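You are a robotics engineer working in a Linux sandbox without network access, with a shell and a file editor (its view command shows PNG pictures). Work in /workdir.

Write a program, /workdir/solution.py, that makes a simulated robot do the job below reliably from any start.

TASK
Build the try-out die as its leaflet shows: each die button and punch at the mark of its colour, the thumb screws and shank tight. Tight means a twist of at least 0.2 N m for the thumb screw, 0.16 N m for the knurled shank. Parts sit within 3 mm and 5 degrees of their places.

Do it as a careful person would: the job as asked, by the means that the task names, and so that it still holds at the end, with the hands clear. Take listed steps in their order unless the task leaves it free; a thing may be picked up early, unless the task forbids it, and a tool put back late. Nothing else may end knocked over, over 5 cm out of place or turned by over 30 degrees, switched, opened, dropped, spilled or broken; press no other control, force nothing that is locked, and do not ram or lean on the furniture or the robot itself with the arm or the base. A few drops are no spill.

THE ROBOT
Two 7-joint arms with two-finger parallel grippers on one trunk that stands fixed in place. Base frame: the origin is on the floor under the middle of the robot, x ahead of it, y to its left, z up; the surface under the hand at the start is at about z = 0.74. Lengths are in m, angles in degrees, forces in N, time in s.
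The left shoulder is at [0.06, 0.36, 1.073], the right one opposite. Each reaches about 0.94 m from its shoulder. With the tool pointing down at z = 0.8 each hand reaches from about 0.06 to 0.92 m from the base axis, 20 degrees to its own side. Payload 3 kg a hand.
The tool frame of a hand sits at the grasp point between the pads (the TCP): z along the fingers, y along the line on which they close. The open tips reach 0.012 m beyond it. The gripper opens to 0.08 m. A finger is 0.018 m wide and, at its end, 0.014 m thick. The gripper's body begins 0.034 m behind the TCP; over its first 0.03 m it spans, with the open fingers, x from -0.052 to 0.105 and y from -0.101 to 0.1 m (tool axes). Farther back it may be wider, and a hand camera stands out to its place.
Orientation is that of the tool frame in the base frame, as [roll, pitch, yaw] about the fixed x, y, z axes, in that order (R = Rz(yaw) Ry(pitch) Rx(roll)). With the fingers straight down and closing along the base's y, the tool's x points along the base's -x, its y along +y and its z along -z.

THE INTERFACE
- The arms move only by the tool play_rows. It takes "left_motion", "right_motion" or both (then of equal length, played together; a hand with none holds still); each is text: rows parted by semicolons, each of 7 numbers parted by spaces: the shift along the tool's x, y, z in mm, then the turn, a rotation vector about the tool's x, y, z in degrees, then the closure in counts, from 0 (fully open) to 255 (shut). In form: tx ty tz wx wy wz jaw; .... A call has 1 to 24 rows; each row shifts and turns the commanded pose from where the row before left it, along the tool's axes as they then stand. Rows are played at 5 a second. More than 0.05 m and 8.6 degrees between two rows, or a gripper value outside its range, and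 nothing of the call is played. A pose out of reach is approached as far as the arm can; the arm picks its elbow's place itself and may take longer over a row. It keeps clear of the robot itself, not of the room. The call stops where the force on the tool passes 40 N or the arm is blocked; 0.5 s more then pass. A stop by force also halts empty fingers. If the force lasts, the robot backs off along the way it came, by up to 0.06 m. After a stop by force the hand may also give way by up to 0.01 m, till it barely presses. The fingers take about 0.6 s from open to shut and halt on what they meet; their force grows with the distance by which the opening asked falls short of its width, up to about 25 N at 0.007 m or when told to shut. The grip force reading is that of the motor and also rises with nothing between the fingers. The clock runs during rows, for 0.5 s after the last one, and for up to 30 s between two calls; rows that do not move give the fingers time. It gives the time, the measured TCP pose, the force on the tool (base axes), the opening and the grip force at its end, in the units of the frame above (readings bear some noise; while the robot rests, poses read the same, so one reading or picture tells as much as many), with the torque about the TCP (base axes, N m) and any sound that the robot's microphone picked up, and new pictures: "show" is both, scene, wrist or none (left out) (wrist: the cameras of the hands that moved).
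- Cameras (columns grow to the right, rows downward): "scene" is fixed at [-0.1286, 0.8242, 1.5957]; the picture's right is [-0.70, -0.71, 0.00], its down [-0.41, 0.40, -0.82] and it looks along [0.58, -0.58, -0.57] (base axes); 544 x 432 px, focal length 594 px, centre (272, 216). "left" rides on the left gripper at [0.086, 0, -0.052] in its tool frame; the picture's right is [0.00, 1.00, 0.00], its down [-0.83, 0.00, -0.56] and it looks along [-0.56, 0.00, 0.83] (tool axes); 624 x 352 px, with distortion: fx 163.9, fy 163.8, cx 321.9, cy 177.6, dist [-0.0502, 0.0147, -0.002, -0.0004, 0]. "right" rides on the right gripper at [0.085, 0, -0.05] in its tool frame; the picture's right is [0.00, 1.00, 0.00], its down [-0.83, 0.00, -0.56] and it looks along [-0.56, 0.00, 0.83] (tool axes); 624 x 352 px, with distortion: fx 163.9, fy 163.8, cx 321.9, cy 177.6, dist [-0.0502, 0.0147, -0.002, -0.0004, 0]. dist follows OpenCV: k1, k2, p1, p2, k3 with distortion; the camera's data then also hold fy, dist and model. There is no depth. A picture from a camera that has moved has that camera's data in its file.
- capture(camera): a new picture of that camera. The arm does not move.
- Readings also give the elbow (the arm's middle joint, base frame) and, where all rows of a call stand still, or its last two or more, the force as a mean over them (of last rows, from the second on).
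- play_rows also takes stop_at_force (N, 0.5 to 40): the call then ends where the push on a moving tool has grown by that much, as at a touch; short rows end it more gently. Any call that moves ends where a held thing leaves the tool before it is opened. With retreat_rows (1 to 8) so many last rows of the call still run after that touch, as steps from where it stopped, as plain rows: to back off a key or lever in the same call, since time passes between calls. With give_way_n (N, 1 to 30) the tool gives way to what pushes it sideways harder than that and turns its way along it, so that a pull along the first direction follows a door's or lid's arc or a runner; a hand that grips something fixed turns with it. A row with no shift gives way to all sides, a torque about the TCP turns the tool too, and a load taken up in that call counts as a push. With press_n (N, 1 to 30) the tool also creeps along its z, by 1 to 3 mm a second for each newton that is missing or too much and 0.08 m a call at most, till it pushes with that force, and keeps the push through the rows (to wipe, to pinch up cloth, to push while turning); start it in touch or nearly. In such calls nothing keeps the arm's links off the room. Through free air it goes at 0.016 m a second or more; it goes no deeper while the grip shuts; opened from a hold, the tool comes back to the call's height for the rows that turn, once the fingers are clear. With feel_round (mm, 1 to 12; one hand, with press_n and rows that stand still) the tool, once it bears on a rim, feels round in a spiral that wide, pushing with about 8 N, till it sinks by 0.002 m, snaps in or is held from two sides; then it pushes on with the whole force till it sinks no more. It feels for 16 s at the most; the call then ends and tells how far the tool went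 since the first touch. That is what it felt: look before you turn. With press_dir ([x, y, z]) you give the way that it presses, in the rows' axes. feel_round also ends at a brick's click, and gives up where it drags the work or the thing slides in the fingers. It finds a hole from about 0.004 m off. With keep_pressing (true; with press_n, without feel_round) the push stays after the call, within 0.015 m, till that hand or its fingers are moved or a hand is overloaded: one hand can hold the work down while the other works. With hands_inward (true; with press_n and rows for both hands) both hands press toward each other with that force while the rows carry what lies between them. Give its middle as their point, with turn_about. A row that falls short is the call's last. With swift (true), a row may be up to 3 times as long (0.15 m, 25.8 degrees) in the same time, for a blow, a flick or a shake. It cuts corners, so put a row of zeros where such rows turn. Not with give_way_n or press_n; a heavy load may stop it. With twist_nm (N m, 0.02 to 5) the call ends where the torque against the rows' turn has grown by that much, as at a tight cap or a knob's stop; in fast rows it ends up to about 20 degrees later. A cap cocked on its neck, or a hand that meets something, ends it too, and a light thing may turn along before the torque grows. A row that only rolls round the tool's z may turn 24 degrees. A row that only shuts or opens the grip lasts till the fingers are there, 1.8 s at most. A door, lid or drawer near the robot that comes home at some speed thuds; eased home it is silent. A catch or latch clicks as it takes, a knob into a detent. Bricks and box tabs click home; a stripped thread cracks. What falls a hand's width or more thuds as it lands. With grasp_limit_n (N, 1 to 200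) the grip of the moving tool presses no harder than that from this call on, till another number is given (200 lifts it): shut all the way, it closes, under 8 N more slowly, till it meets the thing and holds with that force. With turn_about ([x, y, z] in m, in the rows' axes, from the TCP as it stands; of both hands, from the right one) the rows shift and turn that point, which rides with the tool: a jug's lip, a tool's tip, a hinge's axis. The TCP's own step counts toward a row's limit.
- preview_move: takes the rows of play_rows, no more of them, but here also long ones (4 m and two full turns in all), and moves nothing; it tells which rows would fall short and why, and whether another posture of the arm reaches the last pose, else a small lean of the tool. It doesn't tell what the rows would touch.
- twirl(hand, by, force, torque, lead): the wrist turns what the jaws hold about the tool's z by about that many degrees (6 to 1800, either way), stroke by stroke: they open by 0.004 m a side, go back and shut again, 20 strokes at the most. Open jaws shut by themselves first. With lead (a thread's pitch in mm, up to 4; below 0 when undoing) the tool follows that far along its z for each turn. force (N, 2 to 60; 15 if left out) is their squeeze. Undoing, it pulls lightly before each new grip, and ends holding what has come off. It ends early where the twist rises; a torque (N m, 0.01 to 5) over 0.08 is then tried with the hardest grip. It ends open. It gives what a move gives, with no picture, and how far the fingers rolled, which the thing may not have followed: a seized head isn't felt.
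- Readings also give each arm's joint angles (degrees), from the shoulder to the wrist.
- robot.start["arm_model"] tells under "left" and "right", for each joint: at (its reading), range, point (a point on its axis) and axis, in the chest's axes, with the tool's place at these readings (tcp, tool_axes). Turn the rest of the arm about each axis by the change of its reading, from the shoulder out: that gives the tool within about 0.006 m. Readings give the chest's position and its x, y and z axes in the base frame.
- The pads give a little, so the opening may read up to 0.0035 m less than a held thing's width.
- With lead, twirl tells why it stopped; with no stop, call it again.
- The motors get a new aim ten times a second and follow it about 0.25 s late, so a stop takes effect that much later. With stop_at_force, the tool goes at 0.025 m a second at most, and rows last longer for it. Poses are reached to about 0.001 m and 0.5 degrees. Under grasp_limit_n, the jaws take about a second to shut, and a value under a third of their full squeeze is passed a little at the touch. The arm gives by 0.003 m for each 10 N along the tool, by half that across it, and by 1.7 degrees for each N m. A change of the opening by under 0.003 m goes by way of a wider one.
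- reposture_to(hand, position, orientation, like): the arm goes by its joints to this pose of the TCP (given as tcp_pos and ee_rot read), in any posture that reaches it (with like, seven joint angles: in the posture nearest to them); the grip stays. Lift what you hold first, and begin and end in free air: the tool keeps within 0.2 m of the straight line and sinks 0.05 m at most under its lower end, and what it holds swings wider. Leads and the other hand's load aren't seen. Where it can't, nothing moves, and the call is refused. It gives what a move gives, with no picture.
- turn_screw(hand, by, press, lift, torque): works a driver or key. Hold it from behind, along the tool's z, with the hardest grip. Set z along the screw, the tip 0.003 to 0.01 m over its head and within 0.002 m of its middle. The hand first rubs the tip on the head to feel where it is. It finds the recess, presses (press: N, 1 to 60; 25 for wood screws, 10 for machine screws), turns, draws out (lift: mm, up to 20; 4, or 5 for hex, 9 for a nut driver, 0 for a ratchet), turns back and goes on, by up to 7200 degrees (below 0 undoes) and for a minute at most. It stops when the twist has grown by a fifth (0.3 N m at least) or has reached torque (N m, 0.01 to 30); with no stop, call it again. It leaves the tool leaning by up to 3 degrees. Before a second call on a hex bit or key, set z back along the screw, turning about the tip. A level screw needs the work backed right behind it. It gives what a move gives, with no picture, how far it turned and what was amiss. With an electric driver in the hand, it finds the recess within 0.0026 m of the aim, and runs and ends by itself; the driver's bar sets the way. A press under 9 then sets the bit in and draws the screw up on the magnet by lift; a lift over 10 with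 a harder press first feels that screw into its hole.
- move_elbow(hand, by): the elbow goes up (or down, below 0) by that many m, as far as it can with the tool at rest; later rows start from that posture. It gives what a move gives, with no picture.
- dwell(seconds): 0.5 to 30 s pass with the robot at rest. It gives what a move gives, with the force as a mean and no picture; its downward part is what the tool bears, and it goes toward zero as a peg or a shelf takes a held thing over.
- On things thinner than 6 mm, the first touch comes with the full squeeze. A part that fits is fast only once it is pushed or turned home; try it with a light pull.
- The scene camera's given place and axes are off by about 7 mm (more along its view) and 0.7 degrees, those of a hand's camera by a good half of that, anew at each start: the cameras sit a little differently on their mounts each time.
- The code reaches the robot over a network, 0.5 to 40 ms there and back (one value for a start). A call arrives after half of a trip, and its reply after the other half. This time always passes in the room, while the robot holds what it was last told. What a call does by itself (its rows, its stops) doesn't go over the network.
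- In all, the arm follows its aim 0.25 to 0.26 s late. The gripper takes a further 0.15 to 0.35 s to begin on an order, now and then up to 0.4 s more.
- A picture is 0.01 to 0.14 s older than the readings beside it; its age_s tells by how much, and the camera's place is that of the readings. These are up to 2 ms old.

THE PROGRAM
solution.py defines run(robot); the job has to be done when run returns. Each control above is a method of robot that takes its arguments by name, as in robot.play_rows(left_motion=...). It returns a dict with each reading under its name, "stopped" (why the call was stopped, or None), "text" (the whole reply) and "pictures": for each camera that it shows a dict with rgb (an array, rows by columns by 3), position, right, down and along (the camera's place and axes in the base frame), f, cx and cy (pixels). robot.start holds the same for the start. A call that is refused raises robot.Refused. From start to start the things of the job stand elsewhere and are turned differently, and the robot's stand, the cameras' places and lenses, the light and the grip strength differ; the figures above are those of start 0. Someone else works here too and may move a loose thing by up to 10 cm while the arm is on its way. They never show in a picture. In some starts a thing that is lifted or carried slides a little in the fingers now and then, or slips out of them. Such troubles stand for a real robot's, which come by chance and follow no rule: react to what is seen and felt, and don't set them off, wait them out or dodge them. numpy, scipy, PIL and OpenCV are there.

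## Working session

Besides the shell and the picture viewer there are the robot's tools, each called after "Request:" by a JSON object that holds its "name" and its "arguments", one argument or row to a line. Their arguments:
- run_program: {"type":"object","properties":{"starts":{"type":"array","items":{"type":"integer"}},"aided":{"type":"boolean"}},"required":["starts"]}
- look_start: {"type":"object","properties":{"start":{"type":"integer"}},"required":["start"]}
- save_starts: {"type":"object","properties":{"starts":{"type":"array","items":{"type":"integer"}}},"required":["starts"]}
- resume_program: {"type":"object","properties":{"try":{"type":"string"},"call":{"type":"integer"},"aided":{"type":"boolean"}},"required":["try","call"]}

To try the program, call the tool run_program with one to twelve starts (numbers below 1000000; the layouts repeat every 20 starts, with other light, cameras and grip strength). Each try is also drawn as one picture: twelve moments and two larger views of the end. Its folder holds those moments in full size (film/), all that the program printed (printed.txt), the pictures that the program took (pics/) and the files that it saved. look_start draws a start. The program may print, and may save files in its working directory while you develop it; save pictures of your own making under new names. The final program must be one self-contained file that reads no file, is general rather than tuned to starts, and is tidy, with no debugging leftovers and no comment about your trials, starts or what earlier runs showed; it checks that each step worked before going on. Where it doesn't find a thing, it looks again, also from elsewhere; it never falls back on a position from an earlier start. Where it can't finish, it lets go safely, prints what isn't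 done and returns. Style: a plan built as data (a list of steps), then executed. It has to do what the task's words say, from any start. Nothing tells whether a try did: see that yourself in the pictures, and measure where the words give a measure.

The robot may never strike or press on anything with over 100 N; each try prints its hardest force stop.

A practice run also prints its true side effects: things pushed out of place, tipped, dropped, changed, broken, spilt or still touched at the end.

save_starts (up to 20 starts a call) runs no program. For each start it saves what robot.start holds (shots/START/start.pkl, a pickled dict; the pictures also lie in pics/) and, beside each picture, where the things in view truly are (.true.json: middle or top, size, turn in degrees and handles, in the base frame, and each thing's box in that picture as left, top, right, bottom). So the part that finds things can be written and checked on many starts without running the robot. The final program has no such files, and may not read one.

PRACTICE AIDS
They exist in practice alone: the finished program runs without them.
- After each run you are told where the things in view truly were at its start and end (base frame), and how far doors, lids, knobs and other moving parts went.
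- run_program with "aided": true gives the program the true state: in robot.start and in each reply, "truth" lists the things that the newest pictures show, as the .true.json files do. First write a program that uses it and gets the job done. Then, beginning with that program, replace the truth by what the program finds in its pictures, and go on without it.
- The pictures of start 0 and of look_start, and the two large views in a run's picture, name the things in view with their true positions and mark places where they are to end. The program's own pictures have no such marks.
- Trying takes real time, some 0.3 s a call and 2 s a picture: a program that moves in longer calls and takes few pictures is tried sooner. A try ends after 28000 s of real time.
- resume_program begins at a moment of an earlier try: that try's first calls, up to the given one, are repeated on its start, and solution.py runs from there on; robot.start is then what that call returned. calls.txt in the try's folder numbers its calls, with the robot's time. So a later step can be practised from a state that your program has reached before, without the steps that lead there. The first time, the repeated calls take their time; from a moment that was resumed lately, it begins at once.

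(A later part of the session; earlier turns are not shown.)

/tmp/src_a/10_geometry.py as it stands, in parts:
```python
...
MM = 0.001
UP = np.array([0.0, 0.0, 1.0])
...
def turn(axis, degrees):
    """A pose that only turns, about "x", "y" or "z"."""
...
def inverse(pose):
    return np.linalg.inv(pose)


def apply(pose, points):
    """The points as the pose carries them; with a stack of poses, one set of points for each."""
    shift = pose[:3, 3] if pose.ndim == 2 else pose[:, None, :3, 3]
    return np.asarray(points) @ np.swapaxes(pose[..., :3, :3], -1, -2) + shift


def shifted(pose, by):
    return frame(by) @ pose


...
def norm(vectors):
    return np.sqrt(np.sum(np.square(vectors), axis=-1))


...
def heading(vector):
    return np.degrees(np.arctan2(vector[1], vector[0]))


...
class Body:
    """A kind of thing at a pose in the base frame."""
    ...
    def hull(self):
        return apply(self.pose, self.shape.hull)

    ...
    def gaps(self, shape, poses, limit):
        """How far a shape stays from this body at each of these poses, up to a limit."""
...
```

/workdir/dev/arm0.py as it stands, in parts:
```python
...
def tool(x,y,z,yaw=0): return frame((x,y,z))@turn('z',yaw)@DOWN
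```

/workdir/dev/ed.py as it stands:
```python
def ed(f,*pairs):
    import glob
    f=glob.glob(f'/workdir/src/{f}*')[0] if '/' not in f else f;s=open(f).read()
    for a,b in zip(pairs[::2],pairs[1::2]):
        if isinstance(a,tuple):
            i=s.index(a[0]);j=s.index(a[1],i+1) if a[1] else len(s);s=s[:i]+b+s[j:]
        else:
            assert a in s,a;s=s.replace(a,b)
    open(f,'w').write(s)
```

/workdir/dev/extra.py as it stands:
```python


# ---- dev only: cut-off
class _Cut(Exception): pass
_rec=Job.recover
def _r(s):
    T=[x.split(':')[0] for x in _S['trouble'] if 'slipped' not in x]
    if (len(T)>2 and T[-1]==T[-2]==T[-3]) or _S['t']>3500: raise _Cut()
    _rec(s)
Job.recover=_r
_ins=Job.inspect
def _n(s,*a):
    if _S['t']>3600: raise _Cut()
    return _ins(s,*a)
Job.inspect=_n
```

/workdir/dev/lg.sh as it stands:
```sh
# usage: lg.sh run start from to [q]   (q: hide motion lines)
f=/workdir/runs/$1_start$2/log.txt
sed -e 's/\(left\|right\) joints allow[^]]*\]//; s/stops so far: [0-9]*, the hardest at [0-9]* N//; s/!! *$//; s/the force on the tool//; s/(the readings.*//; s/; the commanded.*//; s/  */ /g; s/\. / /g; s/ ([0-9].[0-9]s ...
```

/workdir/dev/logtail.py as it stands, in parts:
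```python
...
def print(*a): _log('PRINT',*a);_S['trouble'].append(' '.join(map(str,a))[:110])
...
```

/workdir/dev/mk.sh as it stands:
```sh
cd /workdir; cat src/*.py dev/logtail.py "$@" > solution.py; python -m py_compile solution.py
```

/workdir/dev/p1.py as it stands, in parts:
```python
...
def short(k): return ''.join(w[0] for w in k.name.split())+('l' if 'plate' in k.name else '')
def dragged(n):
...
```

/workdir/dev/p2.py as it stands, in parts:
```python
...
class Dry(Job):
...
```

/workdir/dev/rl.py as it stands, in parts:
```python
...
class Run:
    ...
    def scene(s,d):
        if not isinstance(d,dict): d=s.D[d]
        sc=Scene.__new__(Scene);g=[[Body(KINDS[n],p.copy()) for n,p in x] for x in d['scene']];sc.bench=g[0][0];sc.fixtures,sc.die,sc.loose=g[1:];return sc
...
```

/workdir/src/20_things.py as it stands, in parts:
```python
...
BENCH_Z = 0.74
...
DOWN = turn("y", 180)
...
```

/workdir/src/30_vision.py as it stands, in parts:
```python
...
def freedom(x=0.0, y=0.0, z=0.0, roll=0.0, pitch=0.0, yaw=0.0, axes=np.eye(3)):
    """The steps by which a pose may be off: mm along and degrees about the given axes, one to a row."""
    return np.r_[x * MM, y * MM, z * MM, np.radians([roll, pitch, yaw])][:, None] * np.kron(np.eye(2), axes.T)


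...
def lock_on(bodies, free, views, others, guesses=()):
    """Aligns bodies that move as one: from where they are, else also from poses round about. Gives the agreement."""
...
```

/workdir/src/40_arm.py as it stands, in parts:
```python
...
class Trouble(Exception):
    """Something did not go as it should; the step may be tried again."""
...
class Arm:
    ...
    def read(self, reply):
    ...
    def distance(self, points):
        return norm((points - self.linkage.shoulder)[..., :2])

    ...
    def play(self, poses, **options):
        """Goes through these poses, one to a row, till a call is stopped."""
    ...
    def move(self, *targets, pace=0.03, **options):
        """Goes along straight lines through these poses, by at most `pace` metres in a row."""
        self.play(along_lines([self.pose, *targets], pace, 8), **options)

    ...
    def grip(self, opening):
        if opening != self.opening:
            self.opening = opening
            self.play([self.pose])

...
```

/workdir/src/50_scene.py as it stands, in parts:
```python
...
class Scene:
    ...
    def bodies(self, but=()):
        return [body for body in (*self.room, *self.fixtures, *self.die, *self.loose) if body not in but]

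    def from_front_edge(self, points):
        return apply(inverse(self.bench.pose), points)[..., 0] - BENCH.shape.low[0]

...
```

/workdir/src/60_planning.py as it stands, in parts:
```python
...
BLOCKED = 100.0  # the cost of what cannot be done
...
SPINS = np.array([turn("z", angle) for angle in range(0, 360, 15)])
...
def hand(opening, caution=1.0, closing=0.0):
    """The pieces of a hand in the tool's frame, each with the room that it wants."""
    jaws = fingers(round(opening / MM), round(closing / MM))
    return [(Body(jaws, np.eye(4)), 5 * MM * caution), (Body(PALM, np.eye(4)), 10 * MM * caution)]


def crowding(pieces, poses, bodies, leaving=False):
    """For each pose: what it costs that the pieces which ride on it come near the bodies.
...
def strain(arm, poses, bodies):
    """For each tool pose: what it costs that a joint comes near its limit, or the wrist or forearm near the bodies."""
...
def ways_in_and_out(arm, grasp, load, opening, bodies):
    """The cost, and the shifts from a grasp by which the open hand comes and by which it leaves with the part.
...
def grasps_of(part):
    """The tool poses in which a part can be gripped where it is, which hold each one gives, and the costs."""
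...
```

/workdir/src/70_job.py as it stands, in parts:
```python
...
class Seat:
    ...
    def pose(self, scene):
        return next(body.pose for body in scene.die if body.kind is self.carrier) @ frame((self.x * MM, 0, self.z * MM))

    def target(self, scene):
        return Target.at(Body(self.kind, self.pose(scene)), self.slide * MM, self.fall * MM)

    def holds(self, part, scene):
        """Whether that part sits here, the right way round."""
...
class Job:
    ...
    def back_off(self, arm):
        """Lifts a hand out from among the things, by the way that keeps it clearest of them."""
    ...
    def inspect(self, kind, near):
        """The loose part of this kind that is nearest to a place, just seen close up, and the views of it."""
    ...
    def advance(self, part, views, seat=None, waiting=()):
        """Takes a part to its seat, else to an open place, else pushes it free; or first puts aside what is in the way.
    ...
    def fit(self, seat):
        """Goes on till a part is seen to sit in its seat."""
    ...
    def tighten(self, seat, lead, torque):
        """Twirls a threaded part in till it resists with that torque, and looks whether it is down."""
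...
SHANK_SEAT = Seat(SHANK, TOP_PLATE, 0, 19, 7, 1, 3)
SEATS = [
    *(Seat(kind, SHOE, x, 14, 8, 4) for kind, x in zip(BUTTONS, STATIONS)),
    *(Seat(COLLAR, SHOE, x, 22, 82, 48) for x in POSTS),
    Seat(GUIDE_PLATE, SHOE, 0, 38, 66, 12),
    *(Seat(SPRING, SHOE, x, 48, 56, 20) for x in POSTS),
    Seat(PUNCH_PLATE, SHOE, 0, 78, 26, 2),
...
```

```bash
cd /workdir && sh dev/lg.sh 018 33 1325 1490 | grep -v "view\|move_" | cut -c1-150 | grep -v "w 79\|w 80" | head -60
```

```text
1331.7 plan_transfer top plate [ 664.5 -389.2 762.1] y88.4 t0.0 err [-0.5 -0.2 0.1] trueT 0 right cost 0.7 lean 0 hold [-0 0 14.] y180.0 t180.0 out [ 
1331.7 take top plate
1334.3  play_ r 1 [ 685.2 -319.3 834.5] F [0.1, 0.3, -0.1] w 54.0 [ -7 33 11 110 -10 38 10.]
1337.6  play_ r 14 [ 664 -388.7 806.8] F [0.6, 0.0, -0.2] w 54.0 [-28 36 25 114 -26 35 -74.]
1341.3  play_ r 9 stop_=8 [ 664.9 -388.2 775.4] F [-1.2, 0.6, 0.0] w 54.0
1342.0  play_ r 1 stop_=10 [ 664.5 -389.6 775.2] F [-0.3, -0.2, 0.1] w 54.0
1342.7  play_ r 1 stop_=10 [ 664.4 -389.5 776.8] F [-0.1, -0.6, -0.1] w 54.0
1344.3  play_ r 1 [ 664.9 -389.4 776.8] F [0.6, 0.2, 0.0] w 39.9 [-26 40 23 112 -28 33 -73.]
1347.3  play_ r 10 [ 664.5 -389.2 806.4] F [-0.5, 0.4, 0.3] w 0.1 [-28 36 25 113 -25 36 -74.] !! stopped in row 10 (right hand): the held thing left t
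1347.3 PRINT fit the top plate: the top plate slipped out of the fingers
1347.3 recover
1347.3 let_go
1349.0  play_ r 1 [ 664.5 -389.2 806.4] F [-0.9, 0.6, 0.0] w 10.2 [-28 36 25 113 -25 36 -74.]
1351.1  play_ r 7 [ 664.5 -390.3 846.2] F [0.0, -0.7, -0.5] w 10.2 [-30 32 28 114 -22 39 -76.]
1360.8 find_die die shoe [628.6 -7.8 740 ] y72.4 t0.0 err [ 0.6 0.2 -0.5] trueT 0
1371.8 lock_on top plate 0.32
1371.8 plan_transfer top plate [ 668.7 -389.3 761.9] y88.3 t0.0 err [-0.3 -0.3 -0.1] trueT 0 right cost 0.7 lean 0 hold [-0 0 14.] y180.0 t180.0 out [
1371.8 take top plate
1374.7  play_ r 1 [ 629.2 -325.1 838.7] F [-0.1, 0.1, 0.9] w 53.4 [-18 26 21 123 -17 33 -30.]
1379.3  play_ r 20 [ 668.5 -388.8 805.5] F [-0.2, 0.0, -1.4] w 53.4 [ 4 34 -6 113 6 34 85.]
1382.7  play_ r 8 stop_=8 [ 668.3 -390 775.7] F [-0.1, 0.0, -0.9] w 53.4
1383.4  play_ r 1 stop_=10 [ 667.9 -389.2 775.7] F [1.0, -0.2, -0.4] w 53.4
1385.0  play_ r 1 [ 668.5 -388.8 775.9] F [0.4, -0.9, -0.1] w 40.0 [ 4 38 -6 113 7 30 85.]
1387.4  play_ r 10 [ 667.7 -389 802.9] F [0.0, 1.0, 1.1] w 0.0 [ 4 34 -6 114 7 33 84.] !! stopped in row 10 (right hand): the held thing left the tool
1387.4 PRINT fit the top plate: the top plate slipped out of the fingers
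1387.4 recover
1387.4 let_go
1389.4  play_ r 1 [ 667.8 -389.1 803 ] F [0.5, -0.1, -0.2] w 9.8 [ 4 34 -6 114 7 33 84.]
1391.5  play_ r 7 [ 667.8 -389.5 842.5] F [-0.7, 0.2, 0.4] w 9.8 [ 4 29 -7 114 6 37 85.]
1400.4 find_die die shoe [628.4 -7.7 740 ] y72.4 t0.0 err [ 0.4 0.3 -0.5] trueT 0
1417.0 plan_transfer top plate [ 671.3 -390 762 ] y88.1 t0.0 err [ 0.3 -0 -0 ] trueT 0 right cost 7.8 lean 30 hold [ 7 0 15.1] y180.0 t150.0 out [ 0 0
1417.0 take top plate
1419.7  play_ r 1 [ 705.9 -451.9 838.6] F [0.8, -1.0, 0.7] w 53.6 [-17 36 10 103 -8 42 -18.]
1422.7  play_ r 12 [ 670.5 -392 808.7] F [-1.1, -0.2, -0.7] w 53.6 [ -52 49 45 110 -5 39 -100.]
1427.6  play_ r 9 stop_=8 [ 671.6 -391.6 778.6] F [0.0, -0.6, 0.6] w 53.6
1429.2  play_ r 1 [ 671.5 -391.6 778.4] F [0.4, 0.1, -0.1] w 39.8 [ -28 43 21 107 25 40 -120.]
1431.7  play_ r 10 [ 671.3 -391.4 808.7] F [-0.4, -0.5, -1.2] w 39.8 [ -28 38 20 109 26 42 -119.]
1432.7 check_load top plate [ 671.4 -389.9 792.2] y87.8 t0.3 err [0.4 0.1 0.2] trueT 1 hold [ 6.9 0 15 ] y180.0 t150.0
1432.7 put top plate
1436.8  play_ r 24 [ 660.9 -296.1 870 ] F [-1.0, 0.0, 0.1] w 0.1 [ -23 28 25 117 30 38 -109.] !! heard: thud stopped in row 16 (right hand): the held 
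1436.8 PRINT fit the top plate: the top plate slipped out of the fingers
1436.8 recover
1436.8 let_go
1438.5  play_ r 1 [ 660.8 -297.5 869.9] F [0.0, 0.3, -0.3] w 9.9 [ -23 28 25 117 30 38 -109.]
1440.6  play_ r 7 [ 659.7 -307.4 908.5] F [0.1, -0.5, -0.1] w 9.9 [ -24 24 25 117 30 43 -108.]
1449.5 find_die die shoe [628.5 -8 740 ] y72.4 t0.0 err [ 0.5 -0 -0.5] trueT 0
1470.4 plan_transfer top plate [ 669.9 -360.2 762.2] y77.3 t0.0 err [-0.1 -0.2 0.2] trueT 0 right cost 4.2 lean 0 hold [-0 0 15.] y180.0 t180.0 out [ 
1470.4 take top plate
1472.7  play_ r 1 [ 620 -274.6 834.6] F [-0.2, 0.5, -1.2] w 53.6 [ 1 25 7 124 -6 32 -62.]
1474.5  play_ r 6 [ 671.1 -360.5 806.1] F [0.0, -0.1, 0.7] w 53.6 [ -5 34 5 113 -5 33 -74.]
1476.5  play_ r 1 stop_=10 [ 669.5 -359.8 807.7] F [0.0, 0.0, 0.0] w 53.6
1478.8  play_ r 9 stop_=8 [ 669.2 -360.1 777.7] F [0.2, 0.5, -1.0] w 53.6
1479.5  play_ r 1 stop_=10 [ 669.7 -360.1 776.6] F [0.6, 0.5, -1.2] w 53.6
1480.9  play_ r 1 [ 670.2 -360.1 776.4] F [-0.2, -0.4, 0.8] w 39.8 [ -4 38 4 112 -5 31 -73.]
1483.4  play_ r 10 [ 670.3 -359.7 807.7] F [-0.6, 0.1, -2.0] w 39.8 [ -5 34 5 113 -5 33 -74.]
1484.4 check_load top plate [ 670.1 -359.8 793.3] y77.4 t0.1 err [0.1 0.2 0.3] trueT 0 hold [ 0.1 0 14.2] y180.0 t180.0
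1484.4 put top plate
```

```bash
cd /workdir && PYTHONPATH=dev python - <<'E'
from ed import ed
ed('10','import itertools\n','import itertools\nimport re\n')
ed('40','''    def look(self):
''','''    def twirl(self, torque, lead):
        """Turns what is between the fingers in, by three turns at most. Gives the twist that ended it, if one did."""
        self.read(self.robot.twirl(hand=self.name, by=1080, force=15, torque=torque, lead=lead))
        slipping = re.search(r"at about ([\\d.]+) N m", self.stopped or "")
        return float(slipping[1]) if slipping else torque * ("torque asked" in (self.stopped or ""))

    def look(self):
''')
ed('70',
'''        for _ in range(5):
            if not arm.stopped:
                arm.read(self.robot.twirl(hand=arm.name, by=1080, force=15, torque=torque, lead=lead))
        resists = "torque asked" in (arm.stopped or "")
''','''        twist = max((arm.twirl(1.5 * tight, lead) for _ in range(5) if not arm.stopped), default=0)
''',
'''    def tighten(self, seat, lead, torque):
        """Twirls a threaded part in till it resists with that torque, and looks whether it is down."""''',
'''    def tighten(self, seat, lead, tight):
        """Twirls a threaded part in till the twist is well over what counts as tight, and looks whether it is down."""''',
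'if not resists or not','if twist < 1.15 * tight or not',
'(seat, 1.0, 0.3)','(seat, 1.0, 0.2)','(SHANK_SEAT, 1.25, 0.25)','(SHANK_SEAT, 1.25, 0.16)',
('        lock_on([seen], freedom(1, 0.2','        ends = [seen'),
'''        if seen.kind.is_round:
            free, slides = freedom(0.1, 0.1, 1), np.outer((-3, -6), UP)
        else:
            free = freedom(1, 0.2, 1, 0.3, 2, 0.2, arm.pose[:3, :3])
            slides = np.outer((-12, -8, -4, 4, 8, 12), arm.pose[:3, 0])
        lock_on([seen], free, [view], [], [shifted(seen.pose, slide * MM) for slide in slides])
''',
('        aim, searches = tool, 0','    def let_go'),
'''        aim, spirals = tool, [4, 8, 8] if slide else []
        while True:
            start = arm.pose
            arm.move(shifted(aim, UP * (tool[2, 3] - aim[2, 3] - 0.5 * MM)), pace=2 * MM, give_way_n=2, stop_at_force=10)
            if arm.pose[2, 3] < tool[2, 3] + 2 * MM:
                return norm((arm.pose - tool)[:2, 3]) < 12 * MM
            if arm.pose[2, 3] > start[2, 3] - MM:
                if not spirals:
                    return False
                if arm.pose[2, 3] > tool[2, 3] + slide - fall - 3 * MM and norm((arm.pose - tool)[:2, 3]) > 2 * MM:
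                    arm.move(shifted(arm.pose, UP * 3 * MM), shifted(tool, UP * (arm.pose - tool)[2, 3] + UP * 2 * MM))
                arm.play([arm.pose] * 5, press_n=8, feel_round=spirals.pop(0), press_dir=(-arm.pose[2, :3]).tolist())
            aim = arm.pose

''',
'''        arm.move(*(shifted(grasp, shift) for shift in transfer.way_out), pace=4 * MM)
        if arm.stopped:
            raise Trouble(arm.stopped)
        arm.snags.pop()
''','''        arm.snags.pop()
        arm.move(*(shifted(grasp, shift) for shift in transfer.way_out), pace=4 * MM)
        if arm.stopped:
            arm.snags.append(grasp)
            raise Trouble(arm.stopped)
''',
'''(arm.pose - start)[:3, 3] * (1, 1, 0))
        self.back_off(arm)
''','''(arm.pose - start)[:3, 3] * (1, 1, 0))
        self.back_off(arm)
        arm.grip(0.02)
''',
'''        for _ in range(5):
            try:''','''        for _ in range(8):
            try:''')
E
sh dev/lg.sh 018 50 1290 1700 | grep -v view | grep -B8 -A3 "left the\|left t" | cut -c1-170 | tail -30; sh dev/lg.sh 018 45 0 4000 | grep -v view | grep -B12 -A12 "feel_" | cut -c1-200 | head -90
```

```text
 254.0 put gold die button
 259.9  play_ l 24 [629.2 65.5 865.6] F [0.5, 0.2, -0.2] w 15.0 [ 0 35 29 106 -23 45 12.]
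 264.6  play_ l 21 [600.4 -91.3 796.9] F [-0.9, 0.3, -0.6] w 15.0 [ 15 54 30 87 -33 49 -1.]
 265.8  move_ l 1 by=0.019707691473648703 [599.9 -91.4 796.8] F [0.3, -0.5, -0.9] w 15.0
 266.8 check_load gold die button [601.8 -94.2 777 ] y-59.2 t0.1 err [ 1.9 -3.2 -1 ] trueT 0 hold [-3.4 0 19.6] y-180.0 t179.7
 266.8 confirm_die die shoe [ 604.4 -118.1 740 ] y-88.8 t0.0 err [ 0.4 -0.1 -0.5] trueT 0
 268.6  play_ l 5 stop_=10 [603 -90.4 785.2] F [0.1, -1.6, -0.3] w 15.0
 269.3  play_ l 1 stop_=10 [602 -91 784.1] F [0.3, 0.3, -0.4] w 15.0
 270.0  play_ l 1 stop_=10 [602.3 -88.8 784.8] F [-0.1, -0.4, 0.5] w 15.0
 270.8  play_ l 1 stop_=10 [601.7 -90.2 784.3] F [-0.5, 0.0, -0.9] w 15.0
 272.5  play_ l 6 give_=2 stop_=10 [602.4 -91 780.2] F [0.3, -1.9, 3.3] w 15.0
 273.8  play_ l 4 give_=2 stop_=10 [602.7 -91.7 779.6] F [1.9, -1.8, 5.0] w 15.0
 275.4  play_ l 5 press=8 feel_=4 [602.7 -92 774.4] F [1.1, 0.1, 0.2] w 15.0 !! the left tool went since the first touch: [0.0, -0.0005, -0.0052] stopped in row 5 (left h
 276.7  play_ l 4 give_=2 stop_=10 [602.7 -92 776.6] F [0.6, -0.1, 0.1] w 14.9
 276.7 lower True
 276.7 let_go
 277.8  play_ l 1 [602.8 -92 777.5] F [0.4, -0.1, 0.7] w 24.8 [ 28 52 14 86 -16 44 -10.]
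 280.8  play_ l 11 [602.6 -92.1 846.9] F [-0.1, 0.3, 0.3] w 24.8 [ 26 44 16 88 -15 49 -11.]
 280.8 holds True gold die button [603.8 -93.1 754 ] y-58.8 t0.0 err [ 3.8 -2.1 -24 ] trueT 0 off [0 0 0.]
 282.1  play_ l 1 [602.5 -92.2 846.9] F [-0.4, 0.9, -0.2] w 79.8 [ 26 44 16 88 -15 49 -11.]
 282.9  play_ l 1 [ 613.3 -109.9 839.9] F [-0.4, -0.1, 1.0] w 79.8 [ 28 49 16 81 -15 52 -12.]
 285.7  play_ l 5 [ 604.2 -192 839.8] F [0.3, -0.4, 0.4] w 79.8 [ 38 60 13 61 -13 61 6.]
 289.8  play_ l 11 [ 672.9 -113.6 839.4] F [-0.4, 0.3, -1.1] w 79.8 [ 26 60 20 61 -19 62 -44.]
 290.8 find_die die shoe [ 604.2 -118.2 740 ] y-88.8 t0.0 err [ 0.2 -0.2 -0.5] trueT 0
 290.8 went_down True gold die button [603.6 -93.1 754 ] y-58.8 t0.0 err [ 0.6 -0.1 -0 ] trueT 0
--
 400.6  play_ l 10 [557.6 297.5 801 ] F [-0.7, -1.0, -0.2] w 14.8 [ 41 26 -30 135 32 25 11.]
 401.7 check_load silver die button [560.9 299 780.6] y26.5 t0.6 err [ 2.9 1.1 -0.4] trueT 1 hold [-3.7 0.1 20.2] y-180.0 t179.8
 401.7 put silver die button
 407.6  play_ l 24 [628.4 119.5 868.5] F [0.3, 0.2, 0.3] w 14.8 [ 56 33 -35 112 27 44 46.]
 412.9  play_ l 24 [ 622.7 -147.5 849.8] F [0.4, -0.3, 0.0] w 14.8 [ 62 58 -31 68 30 61 90.]
 414.6  play_ l 6 [ 602.8 -146.4 795.7] F [-0.2, -0.4, -0.5] w 14.8 [ 63 60 -29 73 31 55 89.]
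 415.7  move_ l 1 by=0.016236506050178567 [ 603.4 -146.5 796.5] F [-0.4, -1.4, 0.7] w 14.8
 416.7 check_load silver die button [ 604.9 -143.3 775.9] y60.8 t0.1 err [ 1.9 2.7 -1.1] trueT 0 hold [-3.7 0.1 20.2] y-180.0 t179.8
 416.7 confirm_die die shoe [ 603.9 -117.7 740 ] y-88.9 t0.0 err [-0.1 0.3 -0.5] trueT 0
 418.6  play_ l 5 stop_=10 [ 602.4 -145.7 785.2] F [0.4, -0.4, -0.2] w 14.8
 420.3  play_ l 6 give_=2 stop_=10 [ 602.8 -146.3 781.2] F [0.7, -0.3, 3.8] w 14.8
 421.6  play_ l 4 give_=2 stop_=10 [ 602.5 -146 781.2] F [0.4, -1.0, 4.8] w 14.8
 425.7  play_ l 5 press=8 feel_=4 [ 603.9 -143.4 774.3] F [-1.6, 0.3, 0.8] w 14.8 !! the left tool went since the first touch: [0.0016, 0.0026, -0.0069] stopped in row 5 
 427.0  play_ l 4 give_=2 stop_=10 [ 603.9 -143.4 777.3] F [-0.7, -0.4, 0.1] w 14.8
 427.0 lower True
 427.0 let_go
 428.5  play_ l 1 [ 604 -143.4 777.2] F [0.1, -0.1, 0.5] w 25.1 [ 56 59 -18 74 20 51 94.]
 431.4  play_ l 11 [ 604.2 -143.5 847.2] F [0.1, 1.2, 0.3] w 25.1 [ 57 52 -20 76 19 56 95.]
 431.4 holds True silver die button [ 604.4 -142.7 754 ] y61.1 t0.0 err [ 1.4 3.3 -23 ] trueT 0 off [0 0 0.]
 433.1  play_ l 1 [ 604.1 -143.5 847.1] F [-0.6, 0.5, 0.1] w 79.9 [ 57 52 -20 76 19 56 95.]
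 434.9  play_ l 6 [ 664.6 -107.9 840.8] F [-0.4, -0.7, 0.0] w 79.9 [ 47 57 -14 66 13 59 62.]
 438.7  play_ l 9 [606.6 -60.6 844.8] F [-0.8, -0.5, 0.7] w 79.9 [ 69 44 -31 101 -5 34 80.]
 439.8  move_ l 1 by=0.015154984749418787 [606.5 -60.4 844.5] F [0.8, 1.1, -0.2] w 79.9
 443.6  play_ l 9 [ 663.3 -198.5 845.3] F [-0.4, 0.2, 0.3] w 79.9 [ 53 64 -11 56 -16 50 73.]
 444.6 find_die die shoe [ 603.8 -117.4 740 ] y-88.7 t0.0 err [-0.2 0.6 -0.5] trueT 0
--
 533.7 put brass collar
 539.4  play_ l 24 [629.5 154.6 824.2] F [-0.2, 0.0, -1.3] w 23.0 [ 14 31 5 115 -4 35 -58.]
 544.8  play_ l 24 [ 631.5 -125.9 865.1] F [0.1, -0.1, -0.3] w 23.0 [ 23 53 26 73 -24 58 -132.]
 547.1  play_ l 9 [ 608.7 -195.3 876 ] F [0.5, 0.8, 0.2] w 23.0 [ 29 60 29 60 -28 65 -152.]
 548.1 check_load brass collar [ 606.5 -194.1 859.8] y151.2 t0.2 err [-2.5 1.9 -1.2] trueT 1 hold [-2.7 0.1 15.8] y180.0 t179.0
 548.1 confirm_die die shoe [ 603.7 -118 740 ] y-88.8 t0.0 err [-0.3 0 -0.5] trueT 0
 550.0  play_ l 5 stop_=10 [ 607.3 -195.1 862.3] F [-0.1, -0.5, -0.4] w 23.0
 550.7  play_ l 1 stop_=10 [ 607.3 -195.2 862.8] F [0.8, 0.2, -0.1] w 23.0
 551.4  play_ l 1 stop_=10 [ 608.3 -194.6 863.4] F [-0.2, 0.2, -0.6] w 23.0
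 552.2  play_ l 1 stop_=10 [ 607.1 -195.4 861.9] F [-0.3, -0.3, -0.6] w 23.0
 554.2  play_ l 24 give_=2 stop_=10 [ 606.8 -195.4 857 ] F [0.1, -0.7, 0.4] w 23.0 !! stopped in row 8 (left hand): changed by as much as was asked
 555.7  play_ l 21 give_=2 stop_=10 [ 606.7 -195.3 856.5] F [0.3, 1.1, -0.5] w 23.0 !! stopped in row 5 (left hand): changed by as much as was asked
 562.3  play_ l 5 press=8 feel_=4 [ 604.9 -193.9 809.8] F [-0.3, -0.2, 0.2] w 23.0 !! the left tool went since the first touch: [-0.0018, 0.0016, -0.0466] stopped in row 
 564.2  play_ l 7 give_=2 stop_=10 [ 605 -193.5 819.3] F [0.1, -0.8, -1.1] w 23.0
 564.2 lower True
 564.2 let_go
 565.4  play_ l 1 [ 605 -193.5 819.3] F [-0.4, -0.2, -0.3] w 32.9 [ 29 63 28 63 -30 58 -151.]
 567.1  play_ l 5 [ 604.9 -193.8 838.8] F [-0.1, 0.2, -0.2] w 32.9 [ 28 61 28 63 -29 60 -151.]
 567.1 holds True brass collar [ 605.3 -194 762 ] y151.2 t0.0 err [ -3.7 2 -99 ] trueT 1 off [0 0 0.]
 568.6  play_ l 1 [ 605 -193.8 838.7] F [-1.0, -0.1, -0.6] w 79.5 [ 28 61 28 63 -29 60 -151.]
 570.2  play_ l 5 [ 544.7 -158.9 844.1] F [-0.1, 0.1, 0.4] w 79.5 [ 23 49 31 86 -29 52 -147.]
 571.3  move_ l 1 by=0.016840242085266244 [ 544.7 -159.1 844.1] F [0.8, 1.1, -0.2] w 79.5
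 574.5  play_ l 7 [ 562.3 -123.7 848.6] F [0.7, 0.2, -0.3] w 79.5 [ 29 57 17 64 2 80 -140.]
 578.3  play_ l 10 [ 524.3 -195.6 848.7] F [-0.3, 0.0, -0.1] w 79.5 [ 35 45 14 90 22 42 -91.]
 579.3 find_die die shoe [ 603.5 -118.1 740 ] y-88.8 t0.0 err [-0.5 -0.1 -0.5] trueT 0
--
1060.5 check_load silver punch [720.8 355.6 808 ] y-55.7 t0.7 err [ 5 -8.7 -1.5] trueT 9 hold [-8.5 0.1 59.4] y180.0 t178.8
1060.5 put silver punch
1066.4  play_ l 24 [677.5 123.2 903.9] F [0.2, 0.4, -0.1] w 14.2 [21 31 -0 99 0 51 12.]
1071.8  play_ l 24 [ 621.4 -149.6 905.4] F [-0.4, 0.2, -0.7] w 14.2 [45 49 -5 69 6 62 85.]
1072.9  play_ l 3 [ 599.8 -148.7 904.2] F [-0.9, -0.4, 0.0] w 14.2 [46 46 -5 75 6 60 87.]
1073.9 lock_on silver punch 0.35
1073.9 check_load silver punch [ 604.5 -143.2 844.6] y46.3 t0.4 err [ 7.7 6.7 -0.9] trueT 8 hold [-8.5 0.1 59.4] y180.0 t178.8
1073.9 confirm_die die shoe [ 604.2 -117.8 740 ] y-88.9 t0.0 err [ 0.2 0.2 -0.5] trueT 0
1076.1  play_ l 5 stop_=10 [ 600.7 -148.6 893.5] F [-1.1, 0.4, -0.6] w 14.2
1076.8  play_ l 1 stop_=10 [ 599.9 -148.4 892.9] F [0.1, 0.0, -0.9] w 14.2
1078.7  play_ l 24 give_=2 stop_=10 [ 599.7 -149 888.9] F [0.3, 0.6, 0.7] w 14.2 !! stopped in row 8 (left hand): changed by as much as was asked
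1080.2  play_ l 24 give_=2 stop_=10 [ 599.9 -149.1 888.8] F [-0.6, 0.0, 0.4] w 14.2 !! stopped in row 5 (left hand): changed by as much as was asked
```

```bash
cd /workdir && PYTHONPATH=dev python - <<'E'
from ed import ed
ed('60',
'''        turns = SPINS @ base if way[2, 2] > 0.9 else''','''        turns = SPINS @ base if abs(way[2, 2]) > 0.9 else''',
'''    if kind.is_round:
        yield target(turn("y", 90), 4, [(inside > 0.05) & (scene.from_front_edge(spots) < 0.15) & (height < 0.02)])
''','''    in_front = (inside > 0.05) & (scene.from_front_edge(spots) < 0.15) & (height < 0.02)
    if kind.is_round:
        yield target(turn("y", 90), 4, [in_front])
    if part.tilt > 135:
        yield target(DOWN, 12, [in_front])
''',
'''offsets[:, None]) < 12 * MM
''','''offsets[:, None]) < 12 * MM
        faced &= part.hull[:, 2] > levels[:, None] - MM
''')
E
cat > dev/p3.py <<'E'
# random-drop planner study; args: seeds
exec(open('/workdir/dev/p2.py').read().split("\nif __name__")[0])
@functools.cache
def base(n):
    arms,S,o=dragged(n);return arms,S,[(b.kind,b.pose) for b in S.loose],S.die[0]
def case(seed):
    r=np.random.default_rng(seed);n=seed%20;arms,S,L,shoe=base(n);S.loose=[Body(k,p) for k,p in L];S.die=[shoe];ALL=SEATS+[SHANK_SEAT];k=r.integers(len(ALL))
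    for seat in ALL[:k+1]:
        p=min((p for p in S.loose if p.kind is seat.kind),key=lambda p:norm(p.middle-seat.pose(S)[:3,3]));S.loose.remove(p)
        if seat is not ALL[k]: S.die.append(Body(seat.kind,seat.pose(S)))
    B=S.bodies()
    while True:
        c=p.middle+(seat.pose(S)[:3,3]-p.middle)*max(r.uniform(-.6,1),0)+r.normal(size=3)*(.045 if p.kind.is_round else .01)
        t=r.choice([0,90,90,90,180]) if p.kind.is_round else 0
        if p.kind.ends_alike: t%=180
        if t==0 and not p.kind.stands: continue
        w=turn('z',r.uniform(0,360) if p.kind.is_round else heading(p.pose[:,0])+r.normal()*30)@turn('y',t);w=shifted(w,c-apply(w,p.shape.middle));w=shifted(w,UP*(BENCH_Z-apply(w,p.shape.hull)[:,2].min()))
        for h in 0,.012,.022:
            q=Body(p.kind,shifted(w,UP*h))
            if min(b.gaps(q.shape,shifted(q.pose,UP*MM/2)[None],MM)[0] for b in B)>0 and (h==.022 and not p.kind.is_round and min(b.gaps(q.shape,shifted(q.pose,-UP*MM)[None],MM)[0] for b in B)<0 or min(b.distance(q.middle*(1,1,0)+UP*(BENCH_Z+h-MM)) for b in B)<0): S.loose.append(q);return arms,S,seat,q
if __name__=='__main__':
 for seed in map(int,sys.argv[1:]):
    arms,S,seat,q=case(seed);J=Dry(arms,S);T0=time.process_time();h=f'{seed} {short(q.kind)} T{q.tilt:.0f} {(apply(inverse(S.bench.pose),q.middle)/MM).round().astype(int)}'
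    try: J.fit(seat)
    except Trouble as e: J.o.append('FAIL '+str(e)[-25:])
    print(h,'%.0fs'%(time.process_time()-T0),' | '.join(J.o),flush=True)
E
cat dev/par.sh; export OMP_NUM_THREADS=1; (timeout 550 python dev/p3.py $(seq 0 2 200) > /tmp/p3a.txt 2>&1 & timeout 550 python dev/p3.py $(seq 1 2 200) > /tmp/p3b.txt 2>&1; wait); cat /tmp/p3[ab].txt | wc -l;  cat /tmp/p3[ab].txt | grep "FAIL\|PUSH\|Error\||.*|" | cut -c1-330
```

```text
# par.sh script: all 20 layouts on two CPUs
export OMP_NUM_THREADS=1; cd /workdir
s=$1; shift; L=${*:-0 1 2 3 4 5 6 7 8 9 10 11 12 13 14 15 16 17 18 19}
echo $L | tr ' ' '\n' | xargs -P2 -I{} sh -c "python dev/$s {} > /tmp/par_{}.txt 2>&1"
for n in $L; do cut -c1-800 /tmp/par_$n.txt; done
97
4 sp T180 [ 39 427  30] 7s sp T180 l22 w11 L10/10 >[618 419 799] T180 | sp T180 l20 w11 L60/30 >[667 459 747] T90 | sp T90 l11 w15 L30/60 f8
26 ts T180 [-120  183   21] 14s ts T180 r24 w25 L0/0 >[ 638 -277  782] T180 | ts T180 r24 w25 L0/0 >[ 599 -277  782] T180 | ts T180 r24 w25 L0/0 >[ 638 -277  782] T180 | ts T180 r24 w25 L0/0 >[ 599 -277  782] T180 | ts T180 r24 w25 L0/0 >[ 638 -277  782] T180 | ts T180 r24 w25 L0/0 >[ 599 -277  782] T180 | ts T180 r24 w25 L0/0 >
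28 bp T90 [-158  111   30] 7s FAIL e gripped nor pushed free
32 ts T180 [-52 -15  21] 21s PUSH ts [ -13. -123.] L22 | ts T180 r25 w25 L0/0 >[ 658 -295  782] T180 | ts T180 r25 w25 L0/0 >[ 599 -295  782] T180 | ts T180 r24 w25 L0/0 >[ 658 -295  782] T180 | ts T180 r25 w25 L0/0 >[ 579 -295  782] T180 | ts T180 r25 w25 L0/0 >[ 638 -295  782] T180 | ts T180 r25 w25 L0/0 >[ 599 -295  782] T180
44 bp T90 [  0 336  20] 52s PUSH bp [17. -7.] L22 | bp T90 l20 w15 L10/80 >[730 328 754] T0
70 bp T90 [-74 145   7] 16s ts l9 w25 L10/10 >[679  48 754] T0 | bp T90 r19 w15 L20/20 >[ 569 -377  747] T90 | bp T90 r11 w15 L20/70 f8
72 ks T180 [-58 165  20] 18s ks T180 l21 w25 L0/0 >[638  63 780] T180 | ks T180 l21 w25 L0/0 >[618 421 780] T180 | ks T180 l16 w25 L50/40 >[561 431 752] T90
76 gp T180 [-43 107  52] 38s PUSH gp [20. 45.] L0 | gp T180 l22 w11 L10/10 >[619 439 799] T180 | gp T180 l20 w11 L60/30 >[609 459 747] T90 | gp T90 l14 w15 L0/0 >[609 419 747] T90 | gp T90 l14 w15 L0/0 >[629 459 747] T90 | gp T90 l14 w15 L0/0 >[629 419 747] T90 | gp T90 l14 w15 L0/0 >[649 439 747] T90 | gp T90 l11 w15 L30/60 f8
78 sp T90 [-99  62  30] 6s FAIL e gripped nor pushed free
82 sp T180 [ 2 38 30] 27s PUSH sp [-22. 152.] L0 | sp T180 l21 w11 L0/0 >[618 360 799] T180 | sp T180 l17 w11 L60/30 >[609 340 747] T90 | sp T90 l13 w15 L0/90 >[727 235 754] T0 | sp l13 w15 L0/0 >[724 135 754] T0 | sp l13 w15 L0/0 >[725 185 754] T0 | sp l13 w15 L0/0 >[724 135 754] T0 | sp l13 w15 L0/0 >[725 185 754] T0 | FAIL  c
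122 ts T180 [-84 201  21] 18s ts T180 l25 w25 L0/0 >[579 -38 782] T180 | ts T180 l25 w25 L0/0 >[638 -38 782] T180 | ts T180 l25 w25 L0/0 >[579 -38 782] T180 | ts T180 l25 w25 L0/0 >[599 -18 782] T180 | ts T180 l24 w25 L0/0 >[579 -38 782] T180 | ts T180 l25 w25 L0/0 >[618 -18 782] T180 | ts T180 l25 w25 L0/0 >[579 -38 782] T180 |
5 bp T180 [-77 110  30] 8s bp T180 l22 w11 L10/10 >[599 439 799] T180 | bp T180 l20 w11 L60/30 >[609 419 747] T90 | bp T90 l10 w15 L20/70 f8
9 ds T90 [ 52 231  11] 98s PUSH ds [15. 12.] L22 | PUSH ds [-19.  -3.] L22 | PUSH ds [ 15. -11.] L0 | PUSH ds [-19.   2.] L22 | ts l9 w25 L0/0 >[679 198 754] T0 | PUSH ds [15. 12.] L22 | PUSH ds [18. -7.] L0 | PUSH ds [-19.   2.] L22 | FAIL  come to sit in its place
13 ts T180 [-41 137  43] 24s PUSH ts [-15.  78.] L22 | ts T180 l26 w25 L10/10 >[ 618 -227  782] T180 | ts T180 r24 w25 L0/0 >[ 579 -227  782] T180 | ts T180 r24 w25 L0/0 >[ 657 -207  782] T180 | ts T180 r24 w25 L0/0 >[ 638 -227  782] T180 | ts T180 r24 w25 L0/0 >[ 599 -227  782] T180 | ts T180 r24 w25 L0/0 >[ 657 -207  782] T180
15 ts T90 [-54   8  12] 23s PUSH ts [ -8. 124.] L22 | ts T90 l17 w42 L0/0 >[617 111 752] T90
17 sp T180 [ 39 433  30] 7s sp T180 l22 w11 L10/10 >[638 458 799] T180 | sp T180 l17 w11 L60/30 >[648 439 747] T90 | sp T90 l12 w15 L30/60 f8
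19 gp T90 [-96 110  30] 25s PUSH gp [ -7. 109.] L22 | gp T90 r15 w11 L10/10 >[ 628 -337  747] T90 | gp T90 r10 w15 L10/80 f8
29 ts T180 [116 275  21] 21s PUSH ts [18.  6.] L22 | PUSH ts [16. 11.] L38 | PUSH ts [19. -3.] L22 | PUSH ts [  6. -18.] L38 | FAIL e gripped nor pushed free
33 ts T90 [ -8 188  12] 12s PUSH ts [  2. -19.] L22 | ts T90 l20 w42 L8/0 >[ 558 -227  752] T90
35 bdb T90 [-68 490   8] 17s ds l9 w22 L0/0 >[697 -68 740] T0 | bdb T90 l18 w20 L0/0 >[608 469 748] T90 | bdb T90 l13 w16 L0/90 >[730 353 805] T0
39 ks T90 [ 19 274  25] 27s PUSH ks [-51. -79.] L0 | ks T90 l9 w25 L21/70 f1
41 bp T180 [-61 156  30] 13s bp T180 r21 w11 L10/10 >[ 658 -277  799] T180 | bp T180 r20 w11 L0/0 >[ 579 -297  799] T180 | bp T180 r18 w11 L60/30 >[ 648 -297  747] T90 | bp T90 r10 w15 L20/70 f8
55 ks T180 [-139  124   20] 73s ks T180 l22 w25 L10/10 >[638 111 780] T180 | ks T180 l21 w25 L0/0 >[599 111 780] T180 | ks T180 l21 w25 L0/0 >[638 111 780] T180 | ks T180 l21 w25 L0/0 >[658  91 780] T180 | ks T180 l21 w25 L0/0 >[638 111 780] T180 | ks T180 l21 w25 L0/0 >[618 131 780] T180 | ks T180 r18 w25 L30/60 >[559 111 752] 
57 bdb T90 [-63 480   8] 12s PUSH bdb [151.  30.] L38 | bdb T90 l14 w16 L10/80 >[658 498 740] T0
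63 ds T90 [-169  -45   11] 19s FAIL e gripped nor pushed free
```

```bash
cd /workdir && PYTHONPATH=dev python - <<'E'
from ed import ed
ed('20','spacing=2.5), (37,), stands=False)','spacing=2.5), (37, 9), stands=False)')
ed('40','return self.width < 4 * MM','return self.width < 2.5 * MM')
E
cat > dev/p4.py <<'E'
exec(open('/workdir/dev/p3.py').read().split("\nif __name__=='__main__':\n for seed")[0])
def top(S,q,R=.2):
    im=np.full((400,400,3),255,np.uint8);I=inverse(S.bench.pose);c=apply(I,q.middle)
    for b in S.bodies():
        P=apply(I,b.hull)
        for p in P:
            u,v=int(200-(p[1]-c[1])/R*200),int(200-(p[0]-c[0])/R*200);cv2.circle(im,(u,v),1,(0,0,255) if b is q else (255,0,0) if b in S.loose else (0,int(min(p[2],.1)*2000) if p[2]>0 else 0,0),-1)
    return im
ims=[]
for seed in map(int,sys.argv[1:]):
    arms,S,seat,q=case(seed);im=top(S,q);cv2.putText(im,str(seed),(5,20),0,.7,(0,0,0));im[:,-1]=0;ims.append(im)
cv2.imwrite('/tmp/top.png',np.hstack(ims))
E
export OMP_NUM_THREADS=1; python dev/p4.py 63 9 28 29; (python dev/p3.py 26 122 13 29 > /tmp/p3a.txt 2>&1 & python dev/p2.py 2 > /tmp/p3b.txt 2>&1; wait); cut -c1-700 /tmp/p3[ab].txt
```

```text
26 ts T180 [-120  183   21] 5s ts T180 l17 w6 L20/70 >[ 558 -277  752] T90
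122 ts T180 [-84 201  21] 4s ts T180 l17 w6 L30/60 >[558 -38 752] T90
13 ts T180 [-41 137  43] 12s ts T180 l23 w6 L10/10 >[ 599 -227  782] T180 | ts T180 l16 w6 L30/60 >[ 558 -207  752] T90
29 ts T180 [116 275  21] 8s ts T180 l22 w6 L20/20 >[657 111 782] T180 | ts T180 r17 w6 L20/70 >[558 111 752] T90
2 1 [ 651. -210.] 41s gdb T90 l12 w16 L30/60 f4
```

View /tmp/top.png

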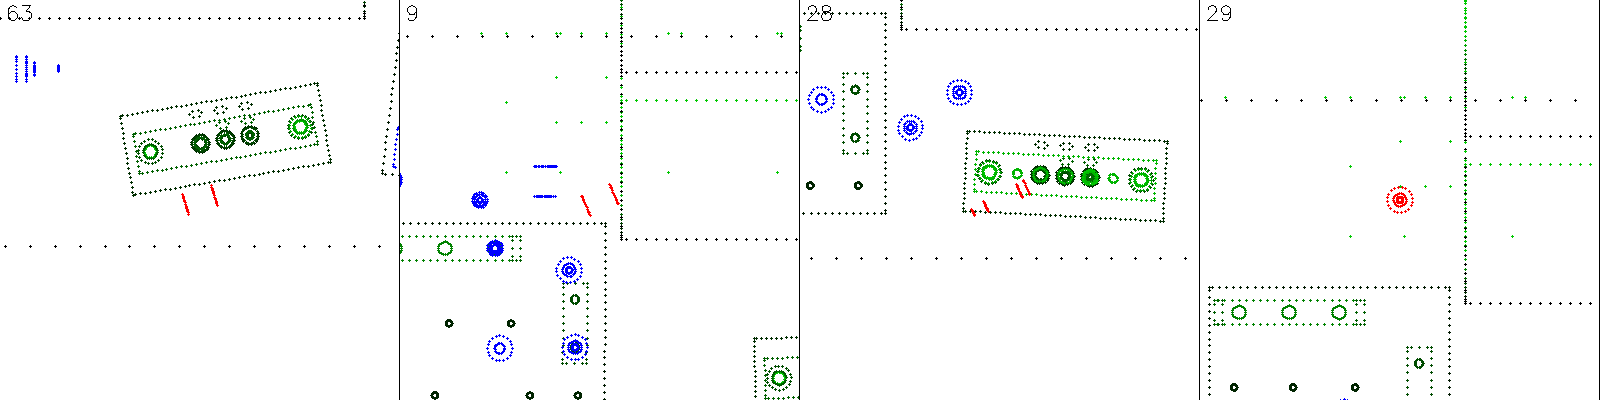

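```bash
cd /workdir && cat > /tmp/d.py <<'E'
exec(open('/workdir/dev/p3.py').read().split("\nif __name__=='__main__':\n for seed")[0])
for seed in 63,9:
    arms,S,seat,q=case(seed);B=S.bodies(but=[q])
    g,w,c=grasps_of(q);W=holds(q.kind)[1][w]
    print(seed,q.middle,[a.distance(q.middle) for a in arms])
    for wd in np.unique(W):
        m=(W==wd)&(c<BLOCKED);G=g[m]
        blk={b.kind.name+str(i):[(crowding([p],G,[b])>=BLOCKED) for p in hand(wd+.007,1,.007)] for i,b in enumerate(B)}
        tot=np.any([x for v in blk.values() for x in v],0)
        print(wd,len(G),'free',(~tot).sum(),{k:[int(x.sum()) for x in v] for k,v in blk.items() if np.any(v)})
        if (~tot).any():
          for a in arms:
            s=strain(a,G[~tot],B);print(a.name,(s<BLOCKED).sum(),[round(float(ways_in_and_out(a,x,Body(q.kind,inverse(x)@q.pose),wd+.007,B)[0]),1) for x in G[~tot][s<BLOCKED][:10]])
E
OMP_NUM_THREADS=1 python /tmp/d.py
```

```text
63 [ 0.25 -0.54  0.75] [np.float64(0.9176345854864554), np.float64(0.26043567449432253)]
0.0216 12312 free 0 {'bench0': [11244, 8294], 'plate board4': [0, 1296], 'die shoe5': [12312, 11164], 'gold die button6': [0, 3322], 'black die button7': [550, 3928], 'silver die button8': [1222, 2030], 'brass collar9': [0, 2588], 'brass collar10': [224, 4044], 'guide plate11': [4602, 10045], 'die spring12': [0, 3619], 'punch plate16': [0, 1812], 'top plate17': [0, 1320]}
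0.03 1500 free 292 {'bench0': [528, 588], 'leaflet1': [0, 312], 'die shoe5': [864, 644], 'gold die button6': [0, 500], 'black die button7': [204, 476], 'silver die button8': [32, 492], 'brass collar10': [0, 480], 'guide plate11': [248, 692]}
left 0 []
right 4 [102.4, 102.4, 102.4, 102.4]
9 [0.78 0.17 0.75] [np.float64(0.742371372566178), np.float64(0.8946224755157804)]
0.0216 12312 free 0 {'bench0': [11244, 9132], 'leaflet1': [8722, 8221], 'walls and shelf2': [0, 1830], 'parts tray3': [8454, 5435], 'gold punch12': [0, 2961], 'black punch13': [0, 4797], 'die spring15': [2194, 3378], 'thumb screw18': [0, 840], 'thumb screw19': [0, 4753]}
0.03 1500 free 0 {'bench0': [528, 820], 'leaflet1': [1500, 1500], 'walls and shelf2': [0, 540], 'parts tray3': [600, 1044], 'gold punch12': [0, 448], 'die spring15': [436, 376], 'thumb screw18': [0, 4], 'thumb screw19': [0, 600]}
```

```bash
cd /workdir && PYTHONPATH=dev python - <<'E'
from ed import ed
ed('60',
'''        if empty:
''','''        if empty and (part.tilt > 5 or avoid):
''',
'''4, [in_front])''','''4, [in_front & (inside < 0.075), in_front & (inside > 0.075)])''')
ed('70','seat=None, waiting=()):','seat=None, detours=0, waiting=()):',
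'''        waiting: the parts that this one is in the way of.
''','''        detours: how often it has been moved already. waiting: the parts that this one is in the way of.
''',
'goals += [(7, target)','goals += [(7 + 2 * detours, target)',
'''        for _ in range(8):
            part, views = self.inspect(seat.kind''','''        for detours in range(8):
            part, views = self.inspect(seat.kind''',
'self.advance(part, views, seat)','self.advance(part, views, seat, detours)')
E
sh dev/mk.sh dev/extra.py; export OMP_NUM_THREADS=1; (nice timeout 3000 python dev/p3.py 82 55 72 76 $(seq 200 400) > /tmp/p3a.txt 2>&1 &)
```

```text
(no output)
```

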